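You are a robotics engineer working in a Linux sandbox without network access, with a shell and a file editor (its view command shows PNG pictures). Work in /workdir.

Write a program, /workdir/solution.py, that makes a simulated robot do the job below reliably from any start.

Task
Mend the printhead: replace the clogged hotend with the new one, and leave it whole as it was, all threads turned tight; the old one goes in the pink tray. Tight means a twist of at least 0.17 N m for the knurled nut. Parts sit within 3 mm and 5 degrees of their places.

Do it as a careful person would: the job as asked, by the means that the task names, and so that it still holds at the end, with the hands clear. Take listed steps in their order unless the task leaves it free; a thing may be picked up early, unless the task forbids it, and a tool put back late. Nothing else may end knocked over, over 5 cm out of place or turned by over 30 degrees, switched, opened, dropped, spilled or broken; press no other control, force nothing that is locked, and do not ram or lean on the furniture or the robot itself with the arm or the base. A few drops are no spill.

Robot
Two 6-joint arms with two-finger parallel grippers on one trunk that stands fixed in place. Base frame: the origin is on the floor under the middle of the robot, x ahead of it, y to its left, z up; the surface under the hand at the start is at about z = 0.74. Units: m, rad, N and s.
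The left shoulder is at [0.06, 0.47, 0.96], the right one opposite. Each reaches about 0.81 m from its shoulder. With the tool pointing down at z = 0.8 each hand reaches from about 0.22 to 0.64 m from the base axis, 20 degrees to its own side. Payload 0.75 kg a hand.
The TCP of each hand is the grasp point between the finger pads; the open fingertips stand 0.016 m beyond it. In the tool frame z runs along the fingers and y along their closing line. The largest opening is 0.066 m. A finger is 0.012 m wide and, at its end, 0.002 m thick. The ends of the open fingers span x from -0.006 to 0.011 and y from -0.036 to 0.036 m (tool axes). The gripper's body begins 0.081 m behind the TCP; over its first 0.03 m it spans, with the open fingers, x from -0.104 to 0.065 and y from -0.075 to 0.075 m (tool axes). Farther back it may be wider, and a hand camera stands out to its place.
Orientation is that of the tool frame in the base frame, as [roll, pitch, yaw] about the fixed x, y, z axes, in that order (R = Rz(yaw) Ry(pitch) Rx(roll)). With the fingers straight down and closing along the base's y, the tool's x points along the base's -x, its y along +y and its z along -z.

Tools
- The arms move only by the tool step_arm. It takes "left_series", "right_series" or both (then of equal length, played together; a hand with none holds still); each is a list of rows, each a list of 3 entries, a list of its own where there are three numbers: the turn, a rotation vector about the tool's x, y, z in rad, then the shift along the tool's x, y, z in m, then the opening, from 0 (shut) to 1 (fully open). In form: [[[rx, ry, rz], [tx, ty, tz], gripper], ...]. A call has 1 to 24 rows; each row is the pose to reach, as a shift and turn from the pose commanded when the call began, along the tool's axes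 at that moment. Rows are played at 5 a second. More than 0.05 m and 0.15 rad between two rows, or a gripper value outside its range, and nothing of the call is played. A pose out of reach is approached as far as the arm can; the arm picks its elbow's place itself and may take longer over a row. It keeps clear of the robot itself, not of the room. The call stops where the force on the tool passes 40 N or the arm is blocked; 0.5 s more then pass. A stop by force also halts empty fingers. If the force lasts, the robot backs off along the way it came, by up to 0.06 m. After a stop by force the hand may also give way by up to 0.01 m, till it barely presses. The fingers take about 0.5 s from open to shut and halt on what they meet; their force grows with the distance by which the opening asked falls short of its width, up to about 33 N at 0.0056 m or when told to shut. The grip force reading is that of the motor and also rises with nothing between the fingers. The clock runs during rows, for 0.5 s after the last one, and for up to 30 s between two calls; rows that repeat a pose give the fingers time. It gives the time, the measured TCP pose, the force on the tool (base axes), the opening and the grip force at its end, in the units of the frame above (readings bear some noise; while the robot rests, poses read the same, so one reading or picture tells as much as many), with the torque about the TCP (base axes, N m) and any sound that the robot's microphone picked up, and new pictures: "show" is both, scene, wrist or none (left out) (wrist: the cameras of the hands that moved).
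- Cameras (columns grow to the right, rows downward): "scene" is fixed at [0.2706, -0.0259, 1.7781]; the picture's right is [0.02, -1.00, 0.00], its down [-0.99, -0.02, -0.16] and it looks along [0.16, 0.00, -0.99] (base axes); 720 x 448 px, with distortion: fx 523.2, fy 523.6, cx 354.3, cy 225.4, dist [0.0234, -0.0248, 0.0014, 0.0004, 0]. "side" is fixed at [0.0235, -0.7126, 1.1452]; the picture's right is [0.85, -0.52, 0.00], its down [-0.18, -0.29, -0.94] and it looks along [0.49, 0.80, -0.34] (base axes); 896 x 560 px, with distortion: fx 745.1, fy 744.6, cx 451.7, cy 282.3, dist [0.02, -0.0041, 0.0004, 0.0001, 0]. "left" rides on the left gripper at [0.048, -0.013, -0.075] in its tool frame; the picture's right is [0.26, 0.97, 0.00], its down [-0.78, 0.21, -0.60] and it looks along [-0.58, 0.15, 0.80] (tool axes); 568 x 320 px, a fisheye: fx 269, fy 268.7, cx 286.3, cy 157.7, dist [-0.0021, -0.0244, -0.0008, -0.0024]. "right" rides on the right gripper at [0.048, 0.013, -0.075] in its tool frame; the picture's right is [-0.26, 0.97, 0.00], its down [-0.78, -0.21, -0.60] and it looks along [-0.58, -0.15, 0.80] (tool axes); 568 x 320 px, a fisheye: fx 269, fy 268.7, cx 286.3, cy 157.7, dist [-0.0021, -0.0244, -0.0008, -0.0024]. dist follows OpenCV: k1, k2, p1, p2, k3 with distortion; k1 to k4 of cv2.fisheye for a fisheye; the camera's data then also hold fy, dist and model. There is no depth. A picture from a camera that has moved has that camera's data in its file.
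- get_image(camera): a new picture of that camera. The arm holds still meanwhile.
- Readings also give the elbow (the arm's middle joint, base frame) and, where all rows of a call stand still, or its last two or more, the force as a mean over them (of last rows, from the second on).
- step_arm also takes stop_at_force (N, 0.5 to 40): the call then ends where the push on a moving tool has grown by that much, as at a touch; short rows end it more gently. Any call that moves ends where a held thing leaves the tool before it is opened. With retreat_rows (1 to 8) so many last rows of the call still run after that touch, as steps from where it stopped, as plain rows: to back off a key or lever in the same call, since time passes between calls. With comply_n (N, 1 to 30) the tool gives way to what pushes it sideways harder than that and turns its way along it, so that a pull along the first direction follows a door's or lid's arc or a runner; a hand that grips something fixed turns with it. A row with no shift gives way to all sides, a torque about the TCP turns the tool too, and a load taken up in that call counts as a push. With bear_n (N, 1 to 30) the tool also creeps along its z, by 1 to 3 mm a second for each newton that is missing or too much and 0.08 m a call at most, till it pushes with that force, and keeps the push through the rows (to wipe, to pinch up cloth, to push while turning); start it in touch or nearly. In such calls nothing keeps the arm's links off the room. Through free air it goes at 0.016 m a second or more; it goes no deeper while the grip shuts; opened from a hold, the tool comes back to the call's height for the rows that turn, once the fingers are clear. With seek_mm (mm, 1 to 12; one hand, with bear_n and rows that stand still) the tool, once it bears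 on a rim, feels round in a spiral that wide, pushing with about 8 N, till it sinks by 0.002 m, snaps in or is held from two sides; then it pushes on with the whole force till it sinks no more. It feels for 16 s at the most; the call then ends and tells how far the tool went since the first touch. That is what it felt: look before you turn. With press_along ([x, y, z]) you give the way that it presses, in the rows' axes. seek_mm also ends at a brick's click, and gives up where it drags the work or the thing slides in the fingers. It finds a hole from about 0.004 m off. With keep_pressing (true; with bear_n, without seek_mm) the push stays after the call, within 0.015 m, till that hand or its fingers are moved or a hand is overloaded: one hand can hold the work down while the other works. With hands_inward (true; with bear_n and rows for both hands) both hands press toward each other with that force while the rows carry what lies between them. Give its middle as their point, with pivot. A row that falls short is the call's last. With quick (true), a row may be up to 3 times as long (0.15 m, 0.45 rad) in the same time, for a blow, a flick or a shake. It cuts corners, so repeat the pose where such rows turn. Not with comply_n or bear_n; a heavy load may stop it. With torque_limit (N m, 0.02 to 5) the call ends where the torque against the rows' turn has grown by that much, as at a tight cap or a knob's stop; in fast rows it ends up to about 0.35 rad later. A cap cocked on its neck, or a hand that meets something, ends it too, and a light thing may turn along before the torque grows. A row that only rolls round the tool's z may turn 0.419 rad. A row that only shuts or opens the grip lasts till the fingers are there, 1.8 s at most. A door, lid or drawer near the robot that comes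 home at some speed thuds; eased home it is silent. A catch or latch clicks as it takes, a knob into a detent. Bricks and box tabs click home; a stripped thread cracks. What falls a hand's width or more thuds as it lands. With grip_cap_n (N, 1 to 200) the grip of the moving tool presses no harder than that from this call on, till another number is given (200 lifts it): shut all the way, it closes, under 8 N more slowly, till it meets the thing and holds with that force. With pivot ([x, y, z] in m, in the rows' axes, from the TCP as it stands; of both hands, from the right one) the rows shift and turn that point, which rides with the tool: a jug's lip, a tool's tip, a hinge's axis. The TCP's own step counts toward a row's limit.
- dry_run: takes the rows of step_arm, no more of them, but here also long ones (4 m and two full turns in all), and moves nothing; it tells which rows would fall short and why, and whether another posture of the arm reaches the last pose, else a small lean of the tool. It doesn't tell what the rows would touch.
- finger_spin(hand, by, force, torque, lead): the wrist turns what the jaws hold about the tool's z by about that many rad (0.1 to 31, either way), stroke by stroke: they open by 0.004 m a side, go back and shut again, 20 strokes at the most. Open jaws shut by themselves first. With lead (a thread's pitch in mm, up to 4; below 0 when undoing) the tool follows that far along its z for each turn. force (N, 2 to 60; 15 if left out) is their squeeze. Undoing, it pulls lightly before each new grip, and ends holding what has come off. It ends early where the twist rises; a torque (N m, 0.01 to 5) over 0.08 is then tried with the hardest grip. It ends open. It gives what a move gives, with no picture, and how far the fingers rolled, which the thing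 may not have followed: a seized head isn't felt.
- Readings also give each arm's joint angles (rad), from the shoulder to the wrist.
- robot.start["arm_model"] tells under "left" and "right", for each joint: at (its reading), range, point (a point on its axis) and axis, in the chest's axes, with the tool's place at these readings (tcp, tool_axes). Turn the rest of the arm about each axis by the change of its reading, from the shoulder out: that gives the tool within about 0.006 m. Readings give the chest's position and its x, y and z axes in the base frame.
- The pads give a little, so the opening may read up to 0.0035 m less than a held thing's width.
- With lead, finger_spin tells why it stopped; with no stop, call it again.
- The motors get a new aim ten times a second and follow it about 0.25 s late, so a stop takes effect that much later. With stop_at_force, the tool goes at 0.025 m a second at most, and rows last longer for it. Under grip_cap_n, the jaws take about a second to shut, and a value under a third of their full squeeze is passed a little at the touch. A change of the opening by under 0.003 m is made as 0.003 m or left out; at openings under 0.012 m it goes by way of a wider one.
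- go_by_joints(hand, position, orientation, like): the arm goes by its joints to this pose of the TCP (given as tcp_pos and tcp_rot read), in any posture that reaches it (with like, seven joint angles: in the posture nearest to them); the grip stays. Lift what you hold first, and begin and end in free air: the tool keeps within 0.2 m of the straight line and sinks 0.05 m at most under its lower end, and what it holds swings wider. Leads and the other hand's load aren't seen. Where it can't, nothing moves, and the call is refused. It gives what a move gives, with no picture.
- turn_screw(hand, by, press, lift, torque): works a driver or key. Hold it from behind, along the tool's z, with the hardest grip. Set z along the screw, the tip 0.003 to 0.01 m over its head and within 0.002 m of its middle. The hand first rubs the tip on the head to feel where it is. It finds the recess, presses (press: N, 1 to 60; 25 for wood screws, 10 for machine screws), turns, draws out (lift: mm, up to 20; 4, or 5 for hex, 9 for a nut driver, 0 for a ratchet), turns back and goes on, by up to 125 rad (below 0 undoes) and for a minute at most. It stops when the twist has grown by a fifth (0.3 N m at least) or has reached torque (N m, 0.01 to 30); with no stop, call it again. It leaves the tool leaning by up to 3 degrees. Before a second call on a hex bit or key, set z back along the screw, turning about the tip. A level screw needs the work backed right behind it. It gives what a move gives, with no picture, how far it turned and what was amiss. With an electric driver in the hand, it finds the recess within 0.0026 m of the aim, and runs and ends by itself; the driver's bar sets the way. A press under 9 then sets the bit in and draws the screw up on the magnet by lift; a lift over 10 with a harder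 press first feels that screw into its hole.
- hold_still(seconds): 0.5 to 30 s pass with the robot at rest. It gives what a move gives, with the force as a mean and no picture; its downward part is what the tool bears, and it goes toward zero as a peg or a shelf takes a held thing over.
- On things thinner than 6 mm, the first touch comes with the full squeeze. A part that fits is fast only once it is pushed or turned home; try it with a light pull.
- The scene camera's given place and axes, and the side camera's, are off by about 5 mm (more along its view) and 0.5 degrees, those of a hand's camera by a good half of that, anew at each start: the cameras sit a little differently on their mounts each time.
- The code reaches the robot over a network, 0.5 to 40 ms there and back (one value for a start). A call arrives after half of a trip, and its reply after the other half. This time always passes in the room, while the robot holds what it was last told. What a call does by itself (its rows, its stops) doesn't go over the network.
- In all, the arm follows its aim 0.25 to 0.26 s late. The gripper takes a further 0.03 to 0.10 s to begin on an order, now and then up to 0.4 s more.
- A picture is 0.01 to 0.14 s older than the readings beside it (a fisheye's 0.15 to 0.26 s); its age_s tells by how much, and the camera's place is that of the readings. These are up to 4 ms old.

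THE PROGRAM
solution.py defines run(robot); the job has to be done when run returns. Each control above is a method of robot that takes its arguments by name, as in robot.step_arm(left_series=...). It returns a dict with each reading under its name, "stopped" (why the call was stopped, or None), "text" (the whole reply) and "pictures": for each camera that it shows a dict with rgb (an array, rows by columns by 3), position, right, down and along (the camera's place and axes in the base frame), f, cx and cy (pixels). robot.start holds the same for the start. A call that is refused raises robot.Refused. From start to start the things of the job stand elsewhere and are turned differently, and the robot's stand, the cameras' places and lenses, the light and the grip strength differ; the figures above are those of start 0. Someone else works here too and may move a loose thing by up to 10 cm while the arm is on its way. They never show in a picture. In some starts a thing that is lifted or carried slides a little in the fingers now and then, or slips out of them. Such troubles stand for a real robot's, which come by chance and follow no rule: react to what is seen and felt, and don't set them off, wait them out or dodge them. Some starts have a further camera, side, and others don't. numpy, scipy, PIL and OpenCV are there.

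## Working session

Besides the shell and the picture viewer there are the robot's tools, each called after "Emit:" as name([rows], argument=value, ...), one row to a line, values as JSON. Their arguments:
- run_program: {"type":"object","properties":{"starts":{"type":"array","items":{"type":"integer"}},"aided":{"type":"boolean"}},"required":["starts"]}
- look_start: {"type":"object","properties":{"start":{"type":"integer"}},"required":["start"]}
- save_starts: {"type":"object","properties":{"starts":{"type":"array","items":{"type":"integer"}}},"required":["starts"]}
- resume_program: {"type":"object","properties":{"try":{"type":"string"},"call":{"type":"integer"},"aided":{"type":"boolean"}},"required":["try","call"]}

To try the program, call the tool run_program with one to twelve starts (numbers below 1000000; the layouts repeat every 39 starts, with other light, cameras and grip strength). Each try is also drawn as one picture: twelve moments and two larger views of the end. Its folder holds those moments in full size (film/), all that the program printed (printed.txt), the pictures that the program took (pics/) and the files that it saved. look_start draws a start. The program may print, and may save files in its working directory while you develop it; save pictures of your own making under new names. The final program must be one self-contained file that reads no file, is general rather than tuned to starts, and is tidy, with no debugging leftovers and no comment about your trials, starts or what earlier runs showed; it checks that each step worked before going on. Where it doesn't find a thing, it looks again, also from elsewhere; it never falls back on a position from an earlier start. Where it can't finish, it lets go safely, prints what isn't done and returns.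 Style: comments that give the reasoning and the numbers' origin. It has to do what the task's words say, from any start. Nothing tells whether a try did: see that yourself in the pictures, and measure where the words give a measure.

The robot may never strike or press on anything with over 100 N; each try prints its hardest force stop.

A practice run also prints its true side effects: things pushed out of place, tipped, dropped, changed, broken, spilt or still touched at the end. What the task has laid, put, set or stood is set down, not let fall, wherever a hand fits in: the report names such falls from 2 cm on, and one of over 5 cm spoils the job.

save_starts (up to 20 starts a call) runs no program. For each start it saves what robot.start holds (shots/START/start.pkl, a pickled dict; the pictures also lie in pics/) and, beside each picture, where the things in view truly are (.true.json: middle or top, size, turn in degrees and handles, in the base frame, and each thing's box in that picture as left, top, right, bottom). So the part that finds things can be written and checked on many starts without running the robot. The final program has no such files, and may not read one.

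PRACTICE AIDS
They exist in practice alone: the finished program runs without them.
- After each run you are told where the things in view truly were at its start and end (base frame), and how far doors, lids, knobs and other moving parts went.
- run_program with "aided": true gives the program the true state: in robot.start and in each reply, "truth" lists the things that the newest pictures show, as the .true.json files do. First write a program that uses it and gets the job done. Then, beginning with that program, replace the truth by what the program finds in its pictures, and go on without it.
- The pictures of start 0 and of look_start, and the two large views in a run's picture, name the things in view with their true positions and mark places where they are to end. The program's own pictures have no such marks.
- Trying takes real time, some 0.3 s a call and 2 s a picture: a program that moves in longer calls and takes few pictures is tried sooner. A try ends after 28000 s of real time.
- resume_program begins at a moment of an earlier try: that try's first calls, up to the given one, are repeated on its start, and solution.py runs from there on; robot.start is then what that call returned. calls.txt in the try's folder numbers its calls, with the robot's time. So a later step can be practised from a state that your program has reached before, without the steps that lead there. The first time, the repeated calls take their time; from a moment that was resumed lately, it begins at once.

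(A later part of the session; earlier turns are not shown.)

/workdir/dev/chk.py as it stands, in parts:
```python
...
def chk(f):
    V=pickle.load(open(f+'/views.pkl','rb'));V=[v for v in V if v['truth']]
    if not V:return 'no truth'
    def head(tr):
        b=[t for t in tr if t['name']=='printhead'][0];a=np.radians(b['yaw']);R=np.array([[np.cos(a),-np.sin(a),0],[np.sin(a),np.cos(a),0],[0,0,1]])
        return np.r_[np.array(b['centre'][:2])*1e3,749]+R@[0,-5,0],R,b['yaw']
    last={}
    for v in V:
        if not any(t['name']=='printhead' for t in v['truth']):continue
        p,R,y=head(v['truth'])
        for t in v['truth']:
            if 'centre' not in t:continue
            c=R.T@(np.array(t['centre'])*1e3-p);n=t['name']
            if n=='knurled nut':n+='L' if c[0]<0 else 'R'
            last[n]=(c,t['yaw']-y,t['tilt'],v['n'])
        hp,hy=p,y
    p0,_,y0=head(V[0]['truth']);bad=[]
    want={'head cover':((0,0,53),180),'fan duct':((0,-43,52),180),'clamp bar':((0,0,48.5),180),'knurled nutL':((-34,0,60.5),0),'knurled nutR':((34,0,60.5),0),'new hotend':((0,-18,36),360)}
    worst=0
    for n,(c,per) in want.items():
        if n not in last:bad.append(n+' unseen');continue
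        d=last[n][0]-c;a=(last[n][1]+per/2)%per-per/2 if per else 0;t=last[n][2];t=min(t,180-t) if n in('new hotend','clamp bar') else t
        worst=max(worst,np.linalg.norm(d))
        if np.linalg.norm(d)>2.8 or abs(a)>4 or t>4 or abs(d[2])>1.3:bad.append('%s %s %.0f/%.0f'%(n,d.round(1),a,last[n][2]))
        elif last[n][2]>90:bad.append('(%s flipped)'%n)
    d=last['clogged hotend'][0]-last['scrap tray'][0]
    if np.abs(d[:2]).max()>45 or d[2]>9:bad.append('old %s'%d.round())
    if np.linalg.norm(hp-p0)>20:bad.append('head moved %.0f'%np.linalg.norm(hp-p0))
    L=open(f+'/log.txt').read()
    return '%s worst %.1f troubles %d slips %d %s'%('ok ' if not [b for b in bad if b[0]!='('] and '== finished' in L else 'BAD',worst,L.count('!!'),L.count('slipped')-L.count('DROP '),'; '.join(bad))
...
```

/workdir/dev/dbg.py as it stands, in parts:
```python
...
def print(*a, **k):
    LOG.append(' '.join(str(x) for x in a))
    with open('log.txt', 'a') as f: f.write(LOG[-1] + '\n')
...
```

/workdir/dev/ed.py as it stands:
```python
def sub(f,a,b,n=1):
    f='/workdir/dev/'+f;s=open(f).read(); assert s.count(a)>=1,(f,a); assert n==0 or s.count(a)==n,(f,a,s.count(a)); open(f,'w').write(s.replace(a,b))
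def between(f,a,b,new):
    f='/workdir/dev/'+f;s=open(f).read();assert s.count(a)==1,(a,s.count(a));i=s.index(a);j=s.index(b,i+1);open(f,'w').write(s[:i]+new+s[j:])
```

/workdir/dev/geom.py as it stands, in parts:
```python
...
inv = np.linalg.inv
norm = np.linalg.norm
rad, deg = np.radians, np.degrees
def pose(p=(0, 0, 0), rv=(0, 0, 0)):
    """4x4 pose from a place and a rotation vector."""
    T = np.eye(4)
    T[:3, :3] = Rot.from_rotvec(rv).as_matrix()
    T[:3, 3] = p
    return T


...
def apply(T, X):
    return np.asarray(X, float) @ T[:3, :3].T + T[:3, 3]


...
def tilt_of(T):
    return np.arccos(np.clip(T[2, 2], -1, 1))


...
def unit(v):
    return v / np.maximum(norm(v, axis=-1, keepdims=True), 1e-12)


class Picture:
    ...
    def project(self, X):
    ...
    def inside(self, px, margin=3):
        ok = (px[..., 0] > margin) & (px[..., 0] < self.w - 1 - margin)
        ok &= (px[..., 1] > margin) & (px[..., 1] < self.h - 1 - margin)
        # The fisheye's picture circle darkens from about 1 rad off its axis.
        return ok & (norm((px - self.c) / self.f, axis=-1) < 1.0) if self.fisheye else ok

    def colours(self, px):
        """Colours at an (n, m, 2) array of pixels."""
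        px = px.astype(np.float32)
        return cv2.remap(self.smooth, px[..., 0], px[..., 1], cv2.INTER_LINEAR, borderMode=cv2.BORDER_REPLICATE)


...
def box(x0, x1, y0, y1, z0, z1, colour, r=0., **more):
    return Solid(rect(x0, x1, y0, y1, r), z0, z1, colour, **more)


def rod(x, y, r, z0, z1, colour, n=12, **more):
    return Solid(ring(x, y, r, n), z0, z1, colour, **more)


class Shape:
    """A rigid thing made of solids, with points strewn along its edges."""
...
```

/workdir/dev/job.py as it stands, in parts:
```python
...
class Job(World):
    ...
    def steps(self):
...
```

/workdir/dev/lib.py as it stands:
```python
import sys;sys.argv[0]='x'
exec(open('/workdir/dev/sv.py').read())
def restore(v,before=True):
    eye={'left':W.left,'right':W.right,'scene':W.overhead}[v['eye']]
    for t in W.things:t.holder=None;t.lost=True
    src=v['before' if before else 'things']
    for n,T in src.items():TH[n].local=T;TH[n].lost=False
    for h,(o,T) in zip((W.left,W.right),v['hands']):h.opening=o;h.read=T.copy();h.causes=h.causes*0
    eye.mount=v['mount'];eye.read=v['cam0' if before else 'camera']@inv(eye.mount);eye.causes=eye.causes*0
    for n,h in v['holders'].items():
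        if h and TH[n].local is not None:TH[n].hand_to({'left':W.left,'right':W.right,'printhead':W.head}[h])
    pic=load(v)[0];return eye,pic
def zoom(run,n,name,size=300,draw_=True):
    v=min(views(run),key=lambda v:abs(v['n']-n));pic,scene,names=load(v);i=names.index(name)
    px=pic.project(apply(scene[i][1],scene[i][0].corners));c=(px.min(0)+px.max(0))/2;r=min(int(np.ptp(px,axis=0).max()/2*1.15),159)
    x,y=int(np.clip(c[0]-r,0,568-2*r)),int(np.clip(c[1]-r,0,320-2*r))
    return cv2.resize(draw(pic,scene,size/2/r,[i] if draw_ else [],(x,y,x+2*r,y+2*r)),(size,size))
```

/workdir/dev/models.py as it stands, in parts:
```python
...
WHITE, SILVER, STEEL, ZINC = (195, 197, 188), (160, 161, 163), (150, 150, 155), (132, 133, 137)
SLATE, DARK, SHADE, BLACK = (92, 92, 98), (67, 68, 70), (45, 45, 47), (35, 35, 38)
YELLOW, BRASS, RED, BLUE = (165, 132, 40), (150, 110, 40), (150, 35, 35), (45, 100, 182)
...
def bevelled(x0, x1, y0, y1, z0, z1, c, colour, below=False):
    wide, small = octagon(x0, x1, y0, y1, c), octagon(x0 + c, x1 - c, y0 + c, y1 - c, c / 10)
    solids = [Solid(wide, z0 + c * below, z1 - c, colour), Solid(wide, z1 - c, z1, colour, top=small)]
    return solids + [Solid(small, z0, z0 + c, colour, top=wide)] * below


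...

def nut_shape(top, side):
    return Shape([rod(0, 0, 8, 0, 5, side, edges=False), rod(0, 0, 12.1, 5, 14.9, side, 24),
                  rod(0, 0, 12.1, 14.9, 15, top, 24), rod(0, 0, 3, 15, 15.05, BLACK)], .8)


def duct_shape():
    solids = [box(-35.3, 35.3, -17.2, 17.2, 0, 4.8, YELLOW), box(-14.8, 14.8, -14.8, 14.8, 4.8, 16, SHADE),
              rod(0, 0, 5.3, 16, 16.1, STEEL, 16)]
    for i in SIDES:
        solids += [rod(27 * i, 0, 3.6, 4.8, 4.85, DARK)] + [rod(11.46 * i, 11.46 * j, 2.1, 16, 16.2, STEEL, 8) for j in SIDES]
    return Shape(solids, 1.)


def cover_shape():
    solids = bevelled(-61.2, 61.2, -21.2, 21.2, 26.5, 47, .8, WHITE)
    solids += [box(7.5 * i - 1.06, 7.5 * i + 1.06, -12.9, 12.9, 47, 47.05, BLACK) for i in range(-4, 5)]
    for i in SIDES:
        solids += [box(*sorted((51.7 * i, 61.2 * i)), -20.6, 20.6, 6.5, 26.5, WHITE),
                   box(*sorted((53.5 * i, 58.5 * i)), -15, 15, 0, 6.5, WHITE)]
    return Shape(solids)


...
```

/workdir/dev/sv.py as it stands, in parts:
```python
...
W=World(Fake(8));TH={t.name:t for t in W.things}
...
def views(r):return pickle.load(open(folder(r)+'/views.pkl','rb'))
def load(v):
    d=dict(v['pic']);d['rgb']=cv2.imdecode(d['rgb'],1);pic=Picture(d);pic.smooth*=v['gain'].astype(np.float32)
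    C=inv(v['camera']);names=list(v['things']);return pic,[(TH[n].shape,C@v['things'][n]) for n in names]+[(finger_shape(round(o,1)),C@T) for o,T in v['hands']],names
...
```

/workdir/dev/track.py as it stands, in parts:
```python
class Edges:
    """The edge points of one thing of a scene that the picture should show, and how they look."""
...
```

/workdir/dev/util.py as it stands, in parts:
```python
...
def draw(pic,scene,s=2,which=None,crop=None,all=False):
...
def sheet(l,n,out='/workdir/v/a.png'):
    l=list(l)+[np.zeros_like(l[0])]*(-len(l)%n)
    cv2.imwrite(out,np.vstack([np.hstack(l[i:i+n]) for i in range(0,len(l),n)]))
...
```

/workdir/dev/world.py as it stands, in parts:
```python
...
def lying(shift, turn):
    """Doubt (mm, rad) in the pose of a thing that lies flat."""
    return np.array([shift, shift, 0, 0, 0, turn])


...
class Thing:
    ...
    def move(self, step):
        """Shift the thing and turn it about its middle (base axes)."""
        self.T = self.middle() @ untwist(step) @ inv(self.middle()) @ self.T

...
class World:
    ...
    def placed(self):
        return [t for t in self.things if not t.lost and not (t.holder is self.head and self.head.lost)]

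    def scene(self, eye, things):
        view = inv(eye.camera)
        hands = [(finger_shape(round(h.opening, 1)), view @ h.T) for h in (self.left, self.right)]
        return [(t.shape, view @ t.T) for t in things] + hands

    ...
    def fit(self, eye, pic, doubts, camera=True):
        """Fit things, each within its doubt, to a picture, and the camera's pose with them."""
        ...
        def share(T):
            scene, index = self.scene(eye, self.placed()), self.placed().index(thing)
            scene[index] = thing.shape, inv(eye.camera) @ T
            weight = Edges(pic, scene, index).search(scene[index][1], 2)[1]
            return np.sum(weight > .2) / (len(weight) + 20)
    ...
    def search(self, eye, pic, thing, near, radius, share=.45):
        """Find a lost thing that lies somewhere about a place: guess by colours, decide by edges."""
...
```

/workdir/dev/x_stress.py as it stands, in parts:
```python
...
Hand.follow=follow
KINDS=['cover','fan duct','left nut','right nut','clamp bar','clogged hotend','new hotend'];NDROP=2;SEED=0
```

```bash
cd /workdir/dev; sed -n 57,215p geom.py; cat track.py
```

```text
class Picture:
    """A camera picture with its lens, and its read pose in the base frame (mm)."""

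    def __init__(self, d):
        self.rgb = np.asarray(d['rgb'])
        self.h, self.w = self.rgb.shape[:2]
        self.f = np.array([d['f'], d.get('fy', d['f'])])
        self.c = np.array([d['cx'], d['cy']])
        self.k = np.r_[d.get('dist', ()), np.zeros(5)][:5]
        self.fisheye = d.get('model') == 'fisheye'
        self.read = pose(np.array(d['position']) * 1000)
        self.read[:3, :3] = Rot.from_matrix(np.array([d['right'], d['down'], d['along']]).T).as_matrix()
        self.smooth = cv2.GaussianBlur(self.rgb.astype(np.float32), (0, 0), 0.7)

    def project(self, X):
        k = self.k
        if self.fisheye:
            r = np.maximum(np.hypot(X[..., 0], X[..., 1]), 1e-9)
            a = np.minimum(np.arctan2(r, X[..., 2]), 1.5)
            s = a * a
            xy = X[..., :2] * (a * (1 + s * (k[0] + s * (k[1] + s * (k[2] + s * k[3])))) / r)[..., None]
        else:
            z = np.maximum(X[..., 2], 1e-6)
            x, y = np.clip(X[..., 0] / z, -1.3, 1.3), np.clip(X[..., 1] / z, -1.3, 1.3)
            s = x * x + y * y
            g = 1 + s * (k[0] + s * (k[1] + s * k[4]))
            xy = np.stack([x * g + 2 * k[2] * x * y + k[3] * (s + 2 * x * x),
                           y * g + 2 * k[3] * x * y + k[2] * (s + 2 * y * y)], -1)
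        return xy * self.f + self.c

    def rays(self, px):
        """Unit rays (camera axes) through pixels."""
        px = np.asarray(px, float)
        xy = (px - self.c) / self.f
        k = self.k
        if self.fisheye:
            r = np.maximum(norm(xy, axis=-1), 1e-9)
            a = r.copy()
            for _ in range(8):
                s = np.minimum(a, 1.35) ** 2
                a = r / (1 + s * (k[0] + s * (k[1] + s * (k[2] + s * k[3]))))
            return np.concatenate([xy * (np.sin(a) / r)[..., None], np.cos(a)[..., None]], -1)
        X = np.concatenate([xy, np.ones(xy.shape[:-1] + (1,))], -1)
        for _ in range(5):
            X[..., :2] += (px - self.project(X)) / self.f
        return unit(X)

    def inside(self, px, margin=3):
        ok = (px[..., 0] > margin) & (px[..., 0] < self.w - 1 - margin)
        ok &= (px[..., 1] > margin) & (px[..., 1] < self.h - 1 - margin)
        # The fisheye's picture circle darkens from about 1 rad off its axis.
        return ok & (norm((px - self.c) / self.f, axis=-1) < 1.0) if self.fisheye else ok

    def colours(self, px):
        """Colours at an (n, m, 2) array of pixels."""
        px = px.astype(np.float32)
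        return cv2.remap(self.smooth, px[..., 0], px[..., 1], cv2.INTER_LINEAR, borderMode=cv2.BORDER_REPLICATE)


class Solid:
    """A convex prism: a polygon (counter-clockwise) drawn out from z0 to z1, then placed."""

    def __init__(self, polygon, z0, z1, colour, place=None, top=None, edges=True):
        low = np.c_[polygon, np.full(len(polygon), z0)]
        high = np.c_[polygon if top is None else top, np.full(len(low), z1)]
        if place is not None:
            low, high = apply(place, low), apply(place, high)
        low1, high1 = np.roll(low, -1, 0), np.roll(high, -1, 0)
        side = unit(np.cross(low1 - low, high - low))
        up = np.tile((np.eye(4) if place is None else place)[:3, 2], (len(low), 1))
        self.normals = np.vstack([side, up[:1], -up[:1]])
        self.offsets = np.sum(self.normals * np.vstack([low, high[:1], low[:1]]), 1)
        self.colour = colour
        self.corners = np.vstack([low, high])
        # An edge: its ends and the normals of the two faces that meet in it.
        self.edges = np.stack([np.vstack([low, high, low]), np.vstack([low1, high1, high]),
                               np.vstack([side, side, side]), np.vstack([-up, up, np.roll(side, 1, 0)])], 1)
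        if not edges:
            self.edges = self.edges[:0]


def rect(x0, x1, y0, y1, r=0.):
    if not r:
        return np.array([(x0, y0), (x1, y0), (x1, y1), (x0, y1)], float)
    centres = [(x1 - r, y1 - r), (x0 + r, y1 - r), (x0 + r, y0 + r), (x1 - r, y0 + r)]
    return np.array([(x + r * np.cos(a), y + r * np.sin(a))
                     for i, (x, y) in enumerate(centres) for a in rad(90 * i + np.array([0, 30, 60, 90]))])


def ring(x, y, r, n=12):
    a = (np.arange(n) + .5) * 2 * np.pi / n
    return np.c_[x + r * np.cos(a), y + r * np.sin(a)] if n > 16 else np.c_[
        x + r * (1 + 3.3 / n ** 2) * np.cos(a), y + r * (1 + 3.3 / n ** 2) * np.sin(a)]


def box(x0, x1, y0, y1, z0, z1, colour, r=0., **more):
    return Solid(rect(x0, x1, y0, y1, r), z0, z1, colour, **more)


def rod(x, y, r, z0, z1, colour, n=12, **more):
    return Solid(ring(x, y, r, n), z0, z1, colour, **more)


class Shape:
    """A rigid thing made of solids, with points strewn along its edges."""

    def __init__(self, solids, spacing=1.5, counts=None):
        self.solids = solids
        self.normals = np.vstack([s.normals for s in solids]).astype(np.float32)
        self.offsets = np.concatenate([s.offsets for s in solids]).astype(np.float32)
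        self.first = np.cumsum([0] + [len(s.offsets) for s in solids])[:-1]
        self.colours = np.array([s.colour for s in solids], float)
        self.corners = np.vstack([s.corners for s in solids])
        self.centre = (self.corners.max(0) + self.corners.min(0)) / 2
        self.radius = norm(self.corners - self.centre, axis=1).max()
        edges = np.vstack([s.edges for s in solids])
        length = norm(edges[:, 1] - edges[:, 0], axis=1)
        self.counts = np.round(length / spacing + .2).astype(int) if counts is None else counts
        share = np.concatenate([(np.arange(n) + .5) / max(n, 1) for n in self.counts] + [[]])
        self.owner = np.repeat(np.repeat(np.arange(len(solids)), [len(s.edges) for s in solids]), self.counts)
        edges = np.repeat(edges, self.counts, 0)
        self.points = edges[:, 0] + share[:, None] * (edges[:, 1] - edges[:, 0])
        self.tangents = unit(edges[:, 1] - edges[:, 0])
        self.faces = edges[:, 2:]

    def distance(self, X):
        """About how far each point (shape's frame) lies outside the shape; below 0 inside."""
        return np.maximum.reduceat(X @ self.normals.T - self.offsets, self.first, axis=1).min(1)

    def cast(self, T, rays):
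        """Distance along each camera ray to the shape at pose T (camera axes), and the solid hit."""
        origin = inv(T)[:3, 3]
        rays = rays @ T[:3, :3]
        dist, which = np.full(len(rays), np.inf), np.zeros(len(rays), int)
        to = self.centre - origin
        near = np.flatnonzero(to @ to - (rays @ to) ** 2 < self.radius ** 2)
        gap = (self.offsets - self.normals @ origin).astype(np.float32)[:, None]
        for i in range(0, len(near), 1000):
            k = near[i:i + 1000]
            slope = self.normals @ rays[k].T.astype(np.float32) + np.float32(1e-12)
            t = gap / slope
            enter = np.maximum.reduceat(np.where(slope < 0, t, np.float32(-1e9)), self.first)
            leave = np.minimum.reduceat(np.where(slope > 0, t, np.float32(1e9)), self.first)
            enter[(enter > leave) | (enter < 0)] = np.inf
            dist[k], which[k] = enter.min(0), enter.argmin(0)
        return dist, which


def cast(scene, rays):
    """First hit of camera rays in a scene, a list of (shape, pose): distance, colour, scene index."""
    dist, colour, index = np.full(len(rays), np.inf), np.full((len(rays), 3), np.nan), np.full(len(rays), -1)
    for i, (shape, T) in enumerate(scene):
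        d, which = shape.cast(T, rays)
        closer = d < dist
        dist[closer], colour[closer], index[closer] = d[closer], shape.colours[which[closer]], i
    return dist, colour, index


class Edges:
    """The edge points of one thing of a scene that the picture should show, and how they look."""

    def __init__(self, pic, scene, index, most=900):
        shape, T = scene[index]
        self.pic, self.shape = pic, shape
        X = apply(T, shape.points)
        front = np.einsum('nfk,nk->nf', shape.faces @ T[:3, :3].T, X) < 0
        px = pic.project(X)
        # Only outlines count: one face seen, the other turned away; or the rim of a thin marking.
        k = np.flatnonzero((front[:, 0] != front[:, 1]) | (front.all(1) & (np.sum(shape.faces[:, 0] * shape.faces[:, 1], 1) < .5)))
        k = k[pic.inside(px[k]) & (X[k, 2] > 5)]
        if len(k) > 3 * most:
            k = k[np.linspace(0, len(k) - 1, 3 * most).astype(int)]
        k = k[cast(scene, unit(X[k]))[0] > norm(X[k], axis=1) - .8]
        along = unit(pic.project(X[k] + .2 * shape.tangents[k] @ T[:3, :3].T) - px[k])
        across = np.c_[-along[:, 1], along[:, 0]]
        _, a, ia = cast(scene, pic.rays(px[k] - 1.5 * across))
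        _, b, ib = cast(scene, pic.rays(px[k] + 1.5 * across))
        own = shape.colours[shape.owner[k]]
        ok = (norm(np.nan_to_num(b - a), axis=1) > 28) & ((ia == index) & (a == own).all(1) | (ib == index) & (b == own).all(1))
        self.k, self.across, self.before, self.after = k[ok], across[ok], a[ok], b[ok]
        self.X = shape.points[self.k]

    def search(self, T, reach):
        """Look across each edge for its step in colour; gives the pixels found and their weights."""
        px = self.pic.project(apply(T, self.X))
        if not len(px):
            return px, np.zeros(0)
        steps = np.arange(-reach - 2.5, reach + 2.6, .5)
        along = np.c_[self.across[:, 1], -self.across[:, 0]]
        line = px[:, None] + steps[None, :, None] * self.across[:, None]
        seen = np.sqrt(sum(self.pic.colours(line + s * along[:, None]) for s in (-1, 0, 1)) / 3 + 10)
        want = np.sqrt(self.after + 10) - np.sqrt(self.before + 10)
        step = seen[:, 4:] - seen[:, :-4]
        score = np.einsum('nsc,nc->ns', step, unit(want))
        # Both sides have to be of about the right hue, however bright the light on them is.
        hue = unit(seen)
        wrong = (norm(hue[:, :-8] - unit(np.sqrt(self.before + 10))[:, None], axis=2)
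                 + norm(hue[:, 8:] - unit(np.sqrt(self.after + 10))[:, None], axis=2))
        mid = score[:, 2:-2]
        peak = (mid >= score[:, 1:-3]) & (mid > score[:, 3:-1])
        offset = steps[4:-4]
        merit = np.minimum(mid, .5 * norm(want, axis=1)[:, None]) * peak * np.exp(-(wrong / .17) ** 2 / 2)
        best = (merit * np.exp(-(offset / (.8 * reach + 1)) ** 2 / 2)).argmax(1)
        rows = np.arange(len(best))
        a, b, c = (score[rows, best + i] for i in (1, 2, 3))
        shift = offset[best] + .5 * np.clip((a - c) / (2 * np.minimum(a + c - 2 * b, -1e-6)), -.5, .5)
        weight = np.clip((merit[rows, best] - .2) / .6, 0, 1)
        # Among fins or slots, the next one looks the same: such an edge says little till the reach is short.
        rival = (merit * (np.abs(offset - shift[:, None]) > 2)).max(1) > .7 * merit[rows, best]
        return px + shift[:, None] * self.across, weight * np.where(rival, .25, 1)


class Fit:
    """Moves the things of a scene until the edges of the tracked ones lie on the picture's.

    A motion is (the indices that it moves, its frame in the camera's axes, its covariance); they are
    applied in their order. Holds each motion's size (`steps`), the covariance left of the last one, and
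    for each tracked thing how many of its edge points were found, and which share of them that is.
    """

    def __init__(self, pic, scene, tracked, motions):
        """`tracked` maps scene indices to the pixels by which each may be off at first."""
        cov = block_diag(*[m[2] for m in motions])
        x, now, drift = np.zeros(len(cov)), scene, np.inf
        for longest in [r for r in (18, 12, 8) if r < max(tracked.values())] + [5, 3, 2, 2]:
            if drift > 1.5:
                edges, drawn = [Edges(pic, now, i) for i in tracked], now
                sizes = [len(e.X) for e in edges]
                owner = np.repeat(list(tracked), sizes)
                across = np.vstack([e.across for e in edges])

            def points(placed):
                return np.vstack([apply(placed[i][1], e.X) for i, e in zip(tracked, edges)])
            reach = np.minimum(longest, np.maximum(np.round(list(tracked.values())), 5))
            found, weight = map(np.concatenate, zip(*[e.search(now[i][1], r) for i, e, r in zip(tracked, edges, reach)]))
            for scale in np.maximum(np.outer((.6, .35, .2), np.repeat(reach, sizes)), .6):
                X = points(now)
                px = pic.project(X)
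                slope = np.stack([np.sum((pic.project(X + .05 * e) - px) * across, 1) for e in np.eye(3)], 1) / .05
                J = np.hstack([np.hstack([slope @ F[:3, :3], np.cross(X - F[:3, 3], slope) @ F[:3, :3]])
                               * np.isin(owner, members)[:, None] for members, F, _ in motions])
                miss = np.sum((found - px) * across, 1)
                # Neighbouring points share their errors, so each counts as if it were off by 1.5 px.
                w = weight / (1 + (miss / scale) ** 2) ** 2 / np.maximum(1.5, scale) ** 2
                blend = inv(np.eye(len(x)) + cov @ J.T @ (J * w[:, None]))
                x = x + blend @ (cov @ J.T @ (w * miss) - x)
                now = list(scene)
                for (members, F, _), step in zip(motions, x.reshape(-1, 6)):
                    for i in members:
                        now[i] = (now[i][0], F @ untwist(step) @ inv(F) @ now[i][1])
            drift = np.percentile(np.r_[0, norm(pic.project(points(now)) - pic.project(points(drawn)), axis=1)], 90)
        good = (weight > .2) & (np.abs(miss) < 1.2)
        self.scene, self.steps, self.cov = now, x.reshape(-1, 6), (blend @ cov)[-6:, -6:]
        self.count = np.array([np.sum(good & (owner == i)) for i in tracked])
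        self.share = self.count / np.maximum(sizes, 1)
        self.whole = good.sum() / (len(good) + 20)
        self.merit = self.share @ np.minimum(self.count, 200)
```

```bash
cd /workdir; cp -r dev dev_bak_0415; cat dev/par dev/t8.py dev/t9.py; cat > /tmp/z.py <<'E'
exec(open('/workdir/dev/lib.py').read())
ims=[]
def near(r,n,name,before=False):
    v=min(views(r),key=lambda v:abs(v['n']-n));pic,scene,names=load(v);return cv2.resize(pic.rgb,(568,320))
for r,n in [((38,463),808),((38,465),49),((38,462),385),((38,462),300)]:
    ims+=[near(r,n,'')]
sheet(ims,2)
E
python3 /tmp/z.py; grep -n "found\|!!" runs/038_start463/log.txt | sed -n 4,14p | cut -c1-150;  grep -n "found\|!!" runs/038_start465/log.txt | sed -n 4,10p | cut -c1-150; grep -n "found\|!!" runs/038_start462/log.txt | sed -n 4,14p | cut -c1-150
```

```text
#!/bin/sh
# run a test script on both halves: par script "first arg" [more]
s=$1; a=$2; shift; shift
(OMP_NUM_THREADS=1 OPENBLAS_NUM_THREADS=1 python3 /workdir/dev/$s "$a" 0 "$@" > /tmp/a.txt 2>&1 & OMP_NUM_THREADS=1 OPENBLAS_NUM_THREADS=1 python3 /workdir/dev/$s "$a" 1 "$@" > /tmp/b.txt 2>&1; wait); cat /tmp/a.txt /tmp/b.txt
# search() on recorded views: t8.py "[runs]" parity [names]
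import sys;args=sys.argv[1:]
exec(open('/workdir/dev/lib.py').read())
note=lambda *a:a[0]=="lean" and NOTES and print("   ",*[round(x,2) if isinstance(x,float) else x for x in a]);NOTES=len(args)>2
k=np.array([1,1,1,57.3,57.3,57.3]);np.set_printoptions(precision=0)
rng=np.random.default_rng(1);cases=[]
for r in eval(args[0]):
    last={}
    for v in views(r):
        if v['eye']=='scene':continue
        for n,T in v['things'].items():
            if n in ('board','printhead','tray') or v['holders'][n] or (r==26 and n=='new hotend') or (len(args)>2 and args[2] not in n):continue
            if n in last and v["n"]-last[n]<130:continue
            eye,pic=restore(v,False);th=TH[n]
            C=apply(inv(eye.camera),apply(th.T,th.shape.corners))
            vis=pic.inside(pic.project(C)).mean()*np.mean(cast(W.scene(eye,[t for t in W.placed() if t is not th]),unit(C))[0]>norm(C,axis=1)-2)
            if vis>.8 and norm(C.mean(0))<260 and th.T[2,3]<765:cases.append((r,v,n,vis));last[n]=v['n']
bad=0
for r,v,n,vis in cases[int(args[1])::2]:
    eye,pic=restore(v,False);th=TH[n];T0=th.T;near=th.middle()[:3,3]+np.r_[rng.uniform(-40,40,2),0];t=time.time()
    ok=W.search(eye,pic,th,near,150);e=twist(inv(T0)@th.T)*k
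    if n!='new hotend' and n!='clogged hotend':e[5]=(e[5]+90)%180-90
    if 'nut' in n:e[3:]=[deg(tilt_of(th.T)),0,0]
    good=ok and norm(e[:3])<5 and norm(e[3:])<6;bad+=not good
    if not good:print(r,v['n'],n,'%.2f'%vis,ok,e,'%.1fs'%(time.time()-t))
print('bad',bad,'of',len(cases[int(args[1])::2]))
import sys;args=sys.argv[1:]
exec(open('/workdir/dev/lib.py').read())
k=np.array([1,1,1,57.3,57.3,57.3]);np.set_printoptions(precision=0)
note=lambda *a:print('  ',*[x*k if isinstance(x,np.ndarray) else round(x,2) if isinstance(x,float) else x for x in a])
ims=[]
for r,n,name in eval(args[0]):
    v=min(views(r),key=lambda v:abs(v['n']-n));eye,pic=restore(v,False);th=TH[name];T0=th.T
    ims.append(zoom(r,n,name,220,False));ims.append(zoom(r,n,name,220))
    for look in th.looks:
        th.shape=look;th.T=T0;f=W.fit(eye,pic,{th:loose(2,.05)},False);print(r,n,'belief',twist(inv(W.board.T)@T0)*k,'share %.2f/%d'%(f.share[0],f.count[0]),W.hue_agrees(eye,pic,th))
    th.lose();W.search(eye,pic,th,th.middle()[:3,3],150)
sheet(ims,6)
13:  9 found new hotend 0.84 0 [-116.6 -104.6    1.7   -3.6    3.2   86. ]
377:  763 !! the fan duct slipped out of the fingers 
380:  768 found fan duct 0.94 0 [-70.9 -51.4  22.6  11.8 -34.  -11.1]
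398:  803 !! the cover slipped out of the fingers 
402:  810 found cover 0.38 0 [-16.6 198.2   0.   -0.    0.  -16.1]
409:  824 found cover 0.62 0 [ -33.9 -150.6    4.3    1.4    1.8    0.2]
416:  832 found cover 0.37 0 [-15.5 198.8   0.   -0.    0.  -16. ]
428:  863 !! the cover was not found 
432:  873 found cover 0.36 0 [-74.  173.5   0.    0.    0.   66.4]
439:  887 found cover 0.61 0 [ -33.4 -150.6    4.2    1.5    1.4    0.2]
446:  895 found cover 0.36 0 [-15.2 198.6   0.   -0.    0.  -16.3]
13:  9 found new hotend 0.91 0 [-221.8  -25.5    2.3   -5.6    3.3  110.8]
33:  44 !! the cover slipped out of the fingers 
37:  52 found cover 0.81 0 [-56.7  57.    0.   -0.   -0.  -17.6]
44:  65 found cover 0.68 0 [ -43.8 -149.6    0.    -0.    -0.    -0.2]
165:  333 !! the clogged hotend slipped out of the fingers 
168:  339 found clogged hotend 0.80 0 [101.3 -82.   -0.   -0.    0.  -28.6]
425:  806 found cover 0.40 0 [  21.4 -165.5    0.    -0.    -0.     0.9]
13:  9 found new hotend 0.90 0 [-145.2   39.9    2.7   -7.2   -0.4 -140.2]
77:  161 !! the left nut slipped out of the fingers 
80:  166 found left nut 0.96 1 [-119.9  -39.    -0.     0.    -0.   -80.6]
131:  285 !! the clamp bar slipped out of the fingers 
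134:  291 found clamp bar 0.90 0 [-228.2   30.5   15.2   26.2 -116.9 -108.3]
181:  378 !! the fingers closed to 0 mm on the clamp bar 
184:  384 found clamp bar 0.91 0 [-229.7   33.7   15.1   24.6 -121.8 -107.3]
192:  390 found clamp bar 0.63 0 [-230.6   39.6    4.9    9.9  -37.9 -153.8]
```

View /workdir/v/a.png

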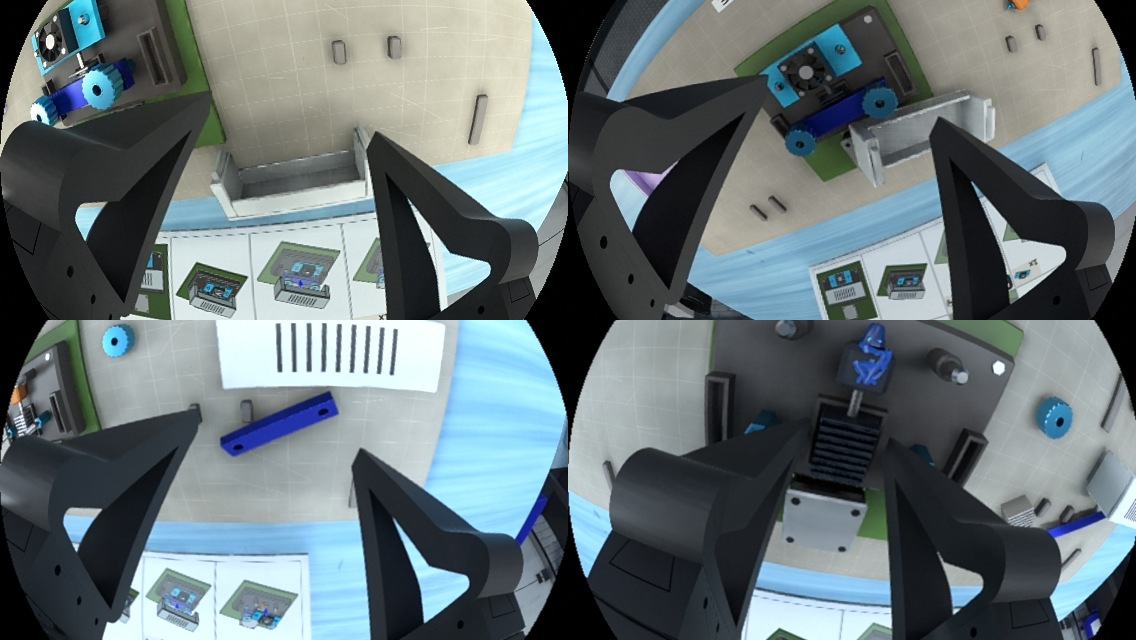

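```bash
cd /workdir; cat > /tmp/z.py <<'E'
exec(open('/workdir/dev/lib.py').read())
# views in which the cover is nearest, with its true pose drawn
ims=[]
for r,lo in [((38,463),805),((38,465),46)]:
    c=[]
    for v in views(r):
        if v['n']<lo or v['eye']=='scene' or not v['truth']:continue
        t=[t for t in v['truth'] if t['name']=='head cover']
        if t:
            if not c:print(t[0])
            eye,pic=restore(v,False);X=apply(inv(eye.camera),np.array(t[0]['centre'])*1e3);px=pic.project(X)
            if pic.inside(px,50):c.append((norm(X),v['n'],px,pic))
    c.sort(key=lambda x:x[0]);print([(int(a[0]),a[1]) for a in c[:12]])
    for d,n,px,pic in c[:3]:
        w=int(269*85/d);x=int(np.clip(px[0]-w,0,568-2*w));y=int(np.clip(px[1]-w*.7,0,320-1.4*w))
        im=cv2.resize(pic.rgb[y:y+int(1.4*w),x:x+2*w,::-1],(500,350),interpolation=cv2.INTER_CUBIC);cv2.putText(im,str(n),(2,14),0,.5,(0,255,255),1);ims.append(im)
sheet(ims,3)
E
python3 /tmp/z.py
```

```text
{'name': 'head cover', 'centre': [0.535, 0.225, 0.77], 'size': [0.122, 0.042, 0.047], 'yaw': -90.0, 'tilt': 90, 'foot_top_z': [0.749, 0.791]}
[(205, 822), (205, 907), (206, 885), (207, 930), (207, 845), (207, 850), (212, 808), (259, 925), (260, 818), (260, 903), (261, 841), (262, 881)]
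{'name': 'head cover', 'centre': [0.516, 0.119, 0.794], 'size': [0.122, 0.042, 0.047], 'yaw': -110.0, 'tilt': 160, 'foot_top_z': [0.749, 0.838]}
[(152, 435), (154, 54), (157, 430), (159, 944), (160, 991), (160, 901), (160, 855), (160, 922), (160, 878), (161, 967), (161, 818), (164, 571)]
```

View /workdir/v/a.png

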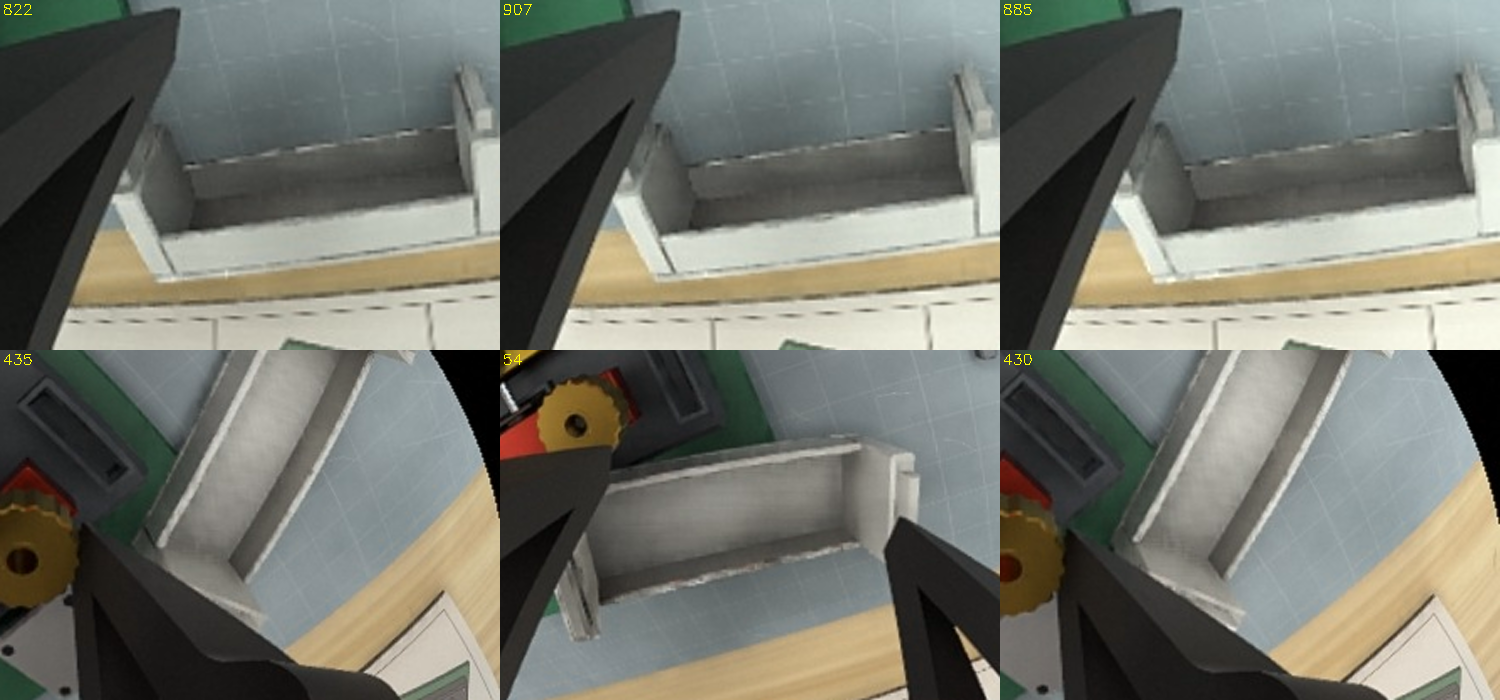

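```bash
cd /workdir; cat > /tmp/e.py <<'E'
exec(open('/workdir/dev/ed.py').read())
between('models.py','def nut_shape','def duct_shape','''def nut_shape(top, side):
    """A knurled rim on a narrower boss, with a hole through both."""
    layers = [(3, -.05, 0, BLACK, 12), (8, 0, .1, top, 18), (8, .1, 5, side, 18), (12.1, 5, 5.1, top, 24),
              (12.1, 5.1, 14.9, side, 24), (12.1, 14.9, 15, top, 24), (3, 15, 15.05, BLACK, 12)]
    return Shape([rod(0, 0, *layer) for layer in layers], .8)


''')
sub('models.py',"""    solids = bevelled(-61.2, 61.2, -21.2, 21.2, 26.5, 47, .8, WHITE)
""","""    solids = bevelled(-61.2, 61.2, -21.2, 21.2, 26.5, 47, .8, WHITE) + [box(-51.7, 51.7, -18, 18, 26.45, 26.5, HOLLOW)]
""")
sub('models.py',"SLATE, DARK, SHADE, BLACK = (92, 92, 98),","HOLLOW, SLATE, DARK, SHADE, BLACK = (125, 125, 120), (92, 92, 98),")
E
python3 /tmp/e.py; cat > dev/t10.py <<'E'
import sys;args=sys.argv[1:]
exec(open('/workdir/dev/lib.py').read())
FLIP=pose((0,0,15),(np.pi,0,0));cases=[]
for f in sorted(glob.glob('/workdir/runs/03[578]_*')):
    r=(int(f[14:17]),int(f[23:]));cnt=0
    for v in views(r):
        if v['eye']!='left' or not v['truth']:continue
        for n in('left nut','right nut'):
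            if n not in v['things'] or v['holders'][n] or v['things'][n][2,3]>752 or tilt_of(v['things'][n])>.01:continue
            tr=[t for t in v['truth'] if t['name']=='knurled nut' and norm(np.array(t['centre'][:2])*1e3-v['things'][n][:2,3])<22]
            if len(tr)!=1:continue
            X=apply(inv(v['camera'])@v['things'][n],(0,0,10));Y=apply(inv(v['hands'][0][1])@v['things'][n],(0,0,10))
            if norm(X)<215 and np.arctan2(norm(X[:2]),X[2])<.45 and abs(Y[1])<12 and (tr[0]['tilt']>90 or cnt<5):cases.append((r,v,n,tr[0]['tilt'],norm(X)));cnt+=1
out=[]
for r,v,n,tilt,d in cases[int(args[1])::2]:
    eye,pic=restore(v,False);th=TH[n];T0=th.T;sight=(T0-eye.camera)[:3,3];res=[]
    for T in (T0,pose(sight*(-5/sight[2]))@T0@FLIP):
        T=T.copy();T[2,3]=T0[2,3]+15*(T[2,2]<0);o=[]
        for look in th.looks:
            th.shape=look;th.T=T;f=W.fit(eye,pic,{th:lying(2.5,0)},False);th.move(f.steps[0])
            sc=W.scene(eye,W.placed());i=W.placed().index(th);E=Edges(pic,sc,i);px,w=E.search(sc[i][1],2);ok=(w>.2)&(norm(px-pic.project(apply(sc[i][1],E.X)),axis=1)<1.2);hole=norm(E.X[:,:2],axis=1)<4
            # darkness of the hole against its ring
            top=15 if T[2,2]>0 else 0;a=np.linspace(0,6.28,12,endpoint=False);g=[pic.colours(pic.project(apply(sc[i][1],np.c_[rr*np.cos(a),rr*np.sin(a),a*0+top]))[None])[0].mean(1) for rr in (1.8,5.5)]
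            o.append((f.count[0]*f.share[0]**2,f.share[0],ok[hole].sum()/max(hole.sum(),1),g[0].mean()/g[1].mean()))
        res.append(max(o))
    out.append((r,v['n'],tilt,d,deg(np.arccos(-unit(sight)[2])),*res[0],*res[1]))
pickle.dump(out,open('/tmp/o%s.pkl'%args[1],'wb'))
E
time dev/par t10.py x; python3 - <<'E'
import pickle,numpy as np
o=pickle.load(open('/tmp/o0.pkl','rb'))+pickle.load(open('/tmp/o1.pkl','rb'))
f=lambda x:print(x[0],x[1],'tilt %d d %.0f ang %.0f | up m %.0f s %.2f h %.2f dk %.2f | down m %.0f s %.2f h %.2f dk %.2f'%x[2:])
for x in o:
    if x[2]>90:f(x)
up=[x for x in o if x[2]<90];print(len(up))
for x in sorted(up,key=lambda x:x[6]-x[10])[:14]:f(x)
print(np.percentile([x[9]/x[5] for x in up],[50,90,99]),np.percentile([x[12]-x[8] for x in up],[0,1,10,50]))
E
```

```text
(37, 447) 362 tilt 180 d 146 ang 19 | up m 110 s 0.70 h 0.78 dk 0.32 | down m 241 s 0.90 h 0.47 dk 0.39
(38, 458) 438 tilt 180 d 97 ang 27 | up m 57 s 0.56 h 0.39 dk 0.26 | down m 211 s 0.84 h 0.39 dk 0.32
(37, 447) 364 tilt 180 d 103 ang 27 | up m 66 s 0.58 h 0.42 dk 0.17 | down m 265 s 0.94 h 0.00 dk 0.33
(38, 458) 436 tilt 180 d 141 ang 18 | up m 57 s 0.56 h 0.86 dk 0.57 | down m 236 s 0.93 h 0.00 dk 0.55
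163
(37, 455) 343 tilt 0 d 142 ang 18 | up m 119 s 0.74 h 0.00 dk 0.61 | down m 208 s 0.90 h 0.00 dk 0.58
(35, 311) 326 tilt 0 d 145 ang 19 | up m 140 s 0.76 h 1.00 dk 0.29 | down m 215 s 0.91 h 0.00 dk 0.44
(35, 1) 371 tilt 0 d 139 ang 18 | up m 114 s 0.70 h 0.78 dk 0.42 | down m 166 s 0.79 h 0.42 dk 0.47
(37, 455) 222 tilt 0 d 123 ang 21 | up m 132 s 0.75 h 1.00 dk 0.37 | down m 120 s 0.75 h 0.00 dk 0.42
(35, 398) 369 tilt 0 d 202 ang 47 | up m 0 s 0.00 h 0.00 dk 1.02 | down m 0 s 0.00 h 0.00 dk 0.99
(37, 451) 378 tilt 0 d 148 ang 20 | up m 268 s 0.93 h 1.00 dk 0.35 | down m 233 s 0.92 h 0.00 dk 0.45
(35, 401) 458 tilt 0 d 146 ang 20 | up m 261 s 0.92 h 1.00 dk 0.47 | down m 226 s 0.91 h 0.00 dk 0.56
(38, 457) 410 tilt 0 d 144 ang 19 | up m 250 s 0.92 h 1.00 dk 0.52 | down m 205 s 0.90 h 0.00 dk 0.58
(38, 462) 166 tilt 0 d 193 ang 22 | up m 313 s 0.99 h 0.94 dk 0.37 | down m 257 s 0.97 h 0.00 dk 0.48
(35, 401) 344 tilt 0 d 145 ang 20 | up m 234 s 0.88 h 1.00 dk 0.36 | down m 209 s 0.85 h 0.22 dk 0.47
(37, 450) 337 tilt 0 d 189 ang 38 | up m 253 s 0.92 h 0.58 dk 0.27 | down m 217 s 0.88 h 0.00 dk 0.80
(38, 462) 590 tilt 0 d 150 ang 20 | up m 292 s 0.95 h 1.00 dk 0.39 | down m 233 s 0.92 h 0.00 dk 0.50
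(37, 447) 240 tilt 0 d 123 ang 24 | up m 136 s 0.74 h 0.88 dk 0.35 | down m 105 s 0.71 h 0.00 dk 0.44
(38, 462) 271 tilt 0 d 130 ang 22 | up m 152 s 0.77 h 0.91 dk 0.42 | down m 118 s 0.73 h 0.00 dk 0.45
[nan nan nan] [-0.09047055 -0.03933194  0.01688718  0.11148998]
real	0m21.081s
user	0m41.413s
sys	0m0.128s
<stdin>:8: RuntimeWarning: invalid value encountered in scalar divide
```

```bash
cd /workdir; cat > /tmp/z.py <<'E'
exec(open('/workdir/dev/lib.py').read())
FLIP=pose((0,0,15),(np.pi,0,0));ims=[]
for r,n in [((37,447),362),((37,447),364),((38,458),436),((38,458),438),((37,455),343),((35,311),326),((35,1),371),((37,451),378)]:
    v=min(views(r),key=lambda v:abs(v['n']-n));eye,pic=restore(v,False)
    th=min(W.nuts,key=lambda t:norm((t.T-W.left.T)[:3,3]));T0=th.T;sight=(T0-eye.camera)[:3,3];row=[]
    px=pic.project(apply(inv(eye.camera)@T0,th.shape.corners));c=(px.min(0)+px.max(0))/2;h=int(np.ptp(px,axis=0).max()*.62);b=(int(c[0]-h),int(c[1]-h),int(c[0]+h),int(c[1]+h))
    row.append(cv2.resize(draw(pic,W.scene(eye,W.placed()),125/h,[],b),(250,250)))
    for T in (T0,pose(sight*(-5/sight[2]))@T0@FLIP):
        T=T.copy();T[2,3]=T0[2,3]+15*(T[2,2]<0);o=[]
        for k,look in enumerate(th.looks):
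            th.shape=look;th.T=T;f=W.fit(eye,pic,{th:lying(2.5,0)},False);th.move(f.steps[0]);o.append((f.count[0]*f.share[0]**2,k,th.T))
        _,k,th.T=max(o);th.shape=th.looks[k]
        row.append(cv2.resize(draw(pic,W.scene(eye,W.placed()),125/h,[W.placed().index(th)],b),(250,250)))
    ims+=row
sheet(ims,6)
E
python3 /tmp/z.py
```

```text
(no output)
```

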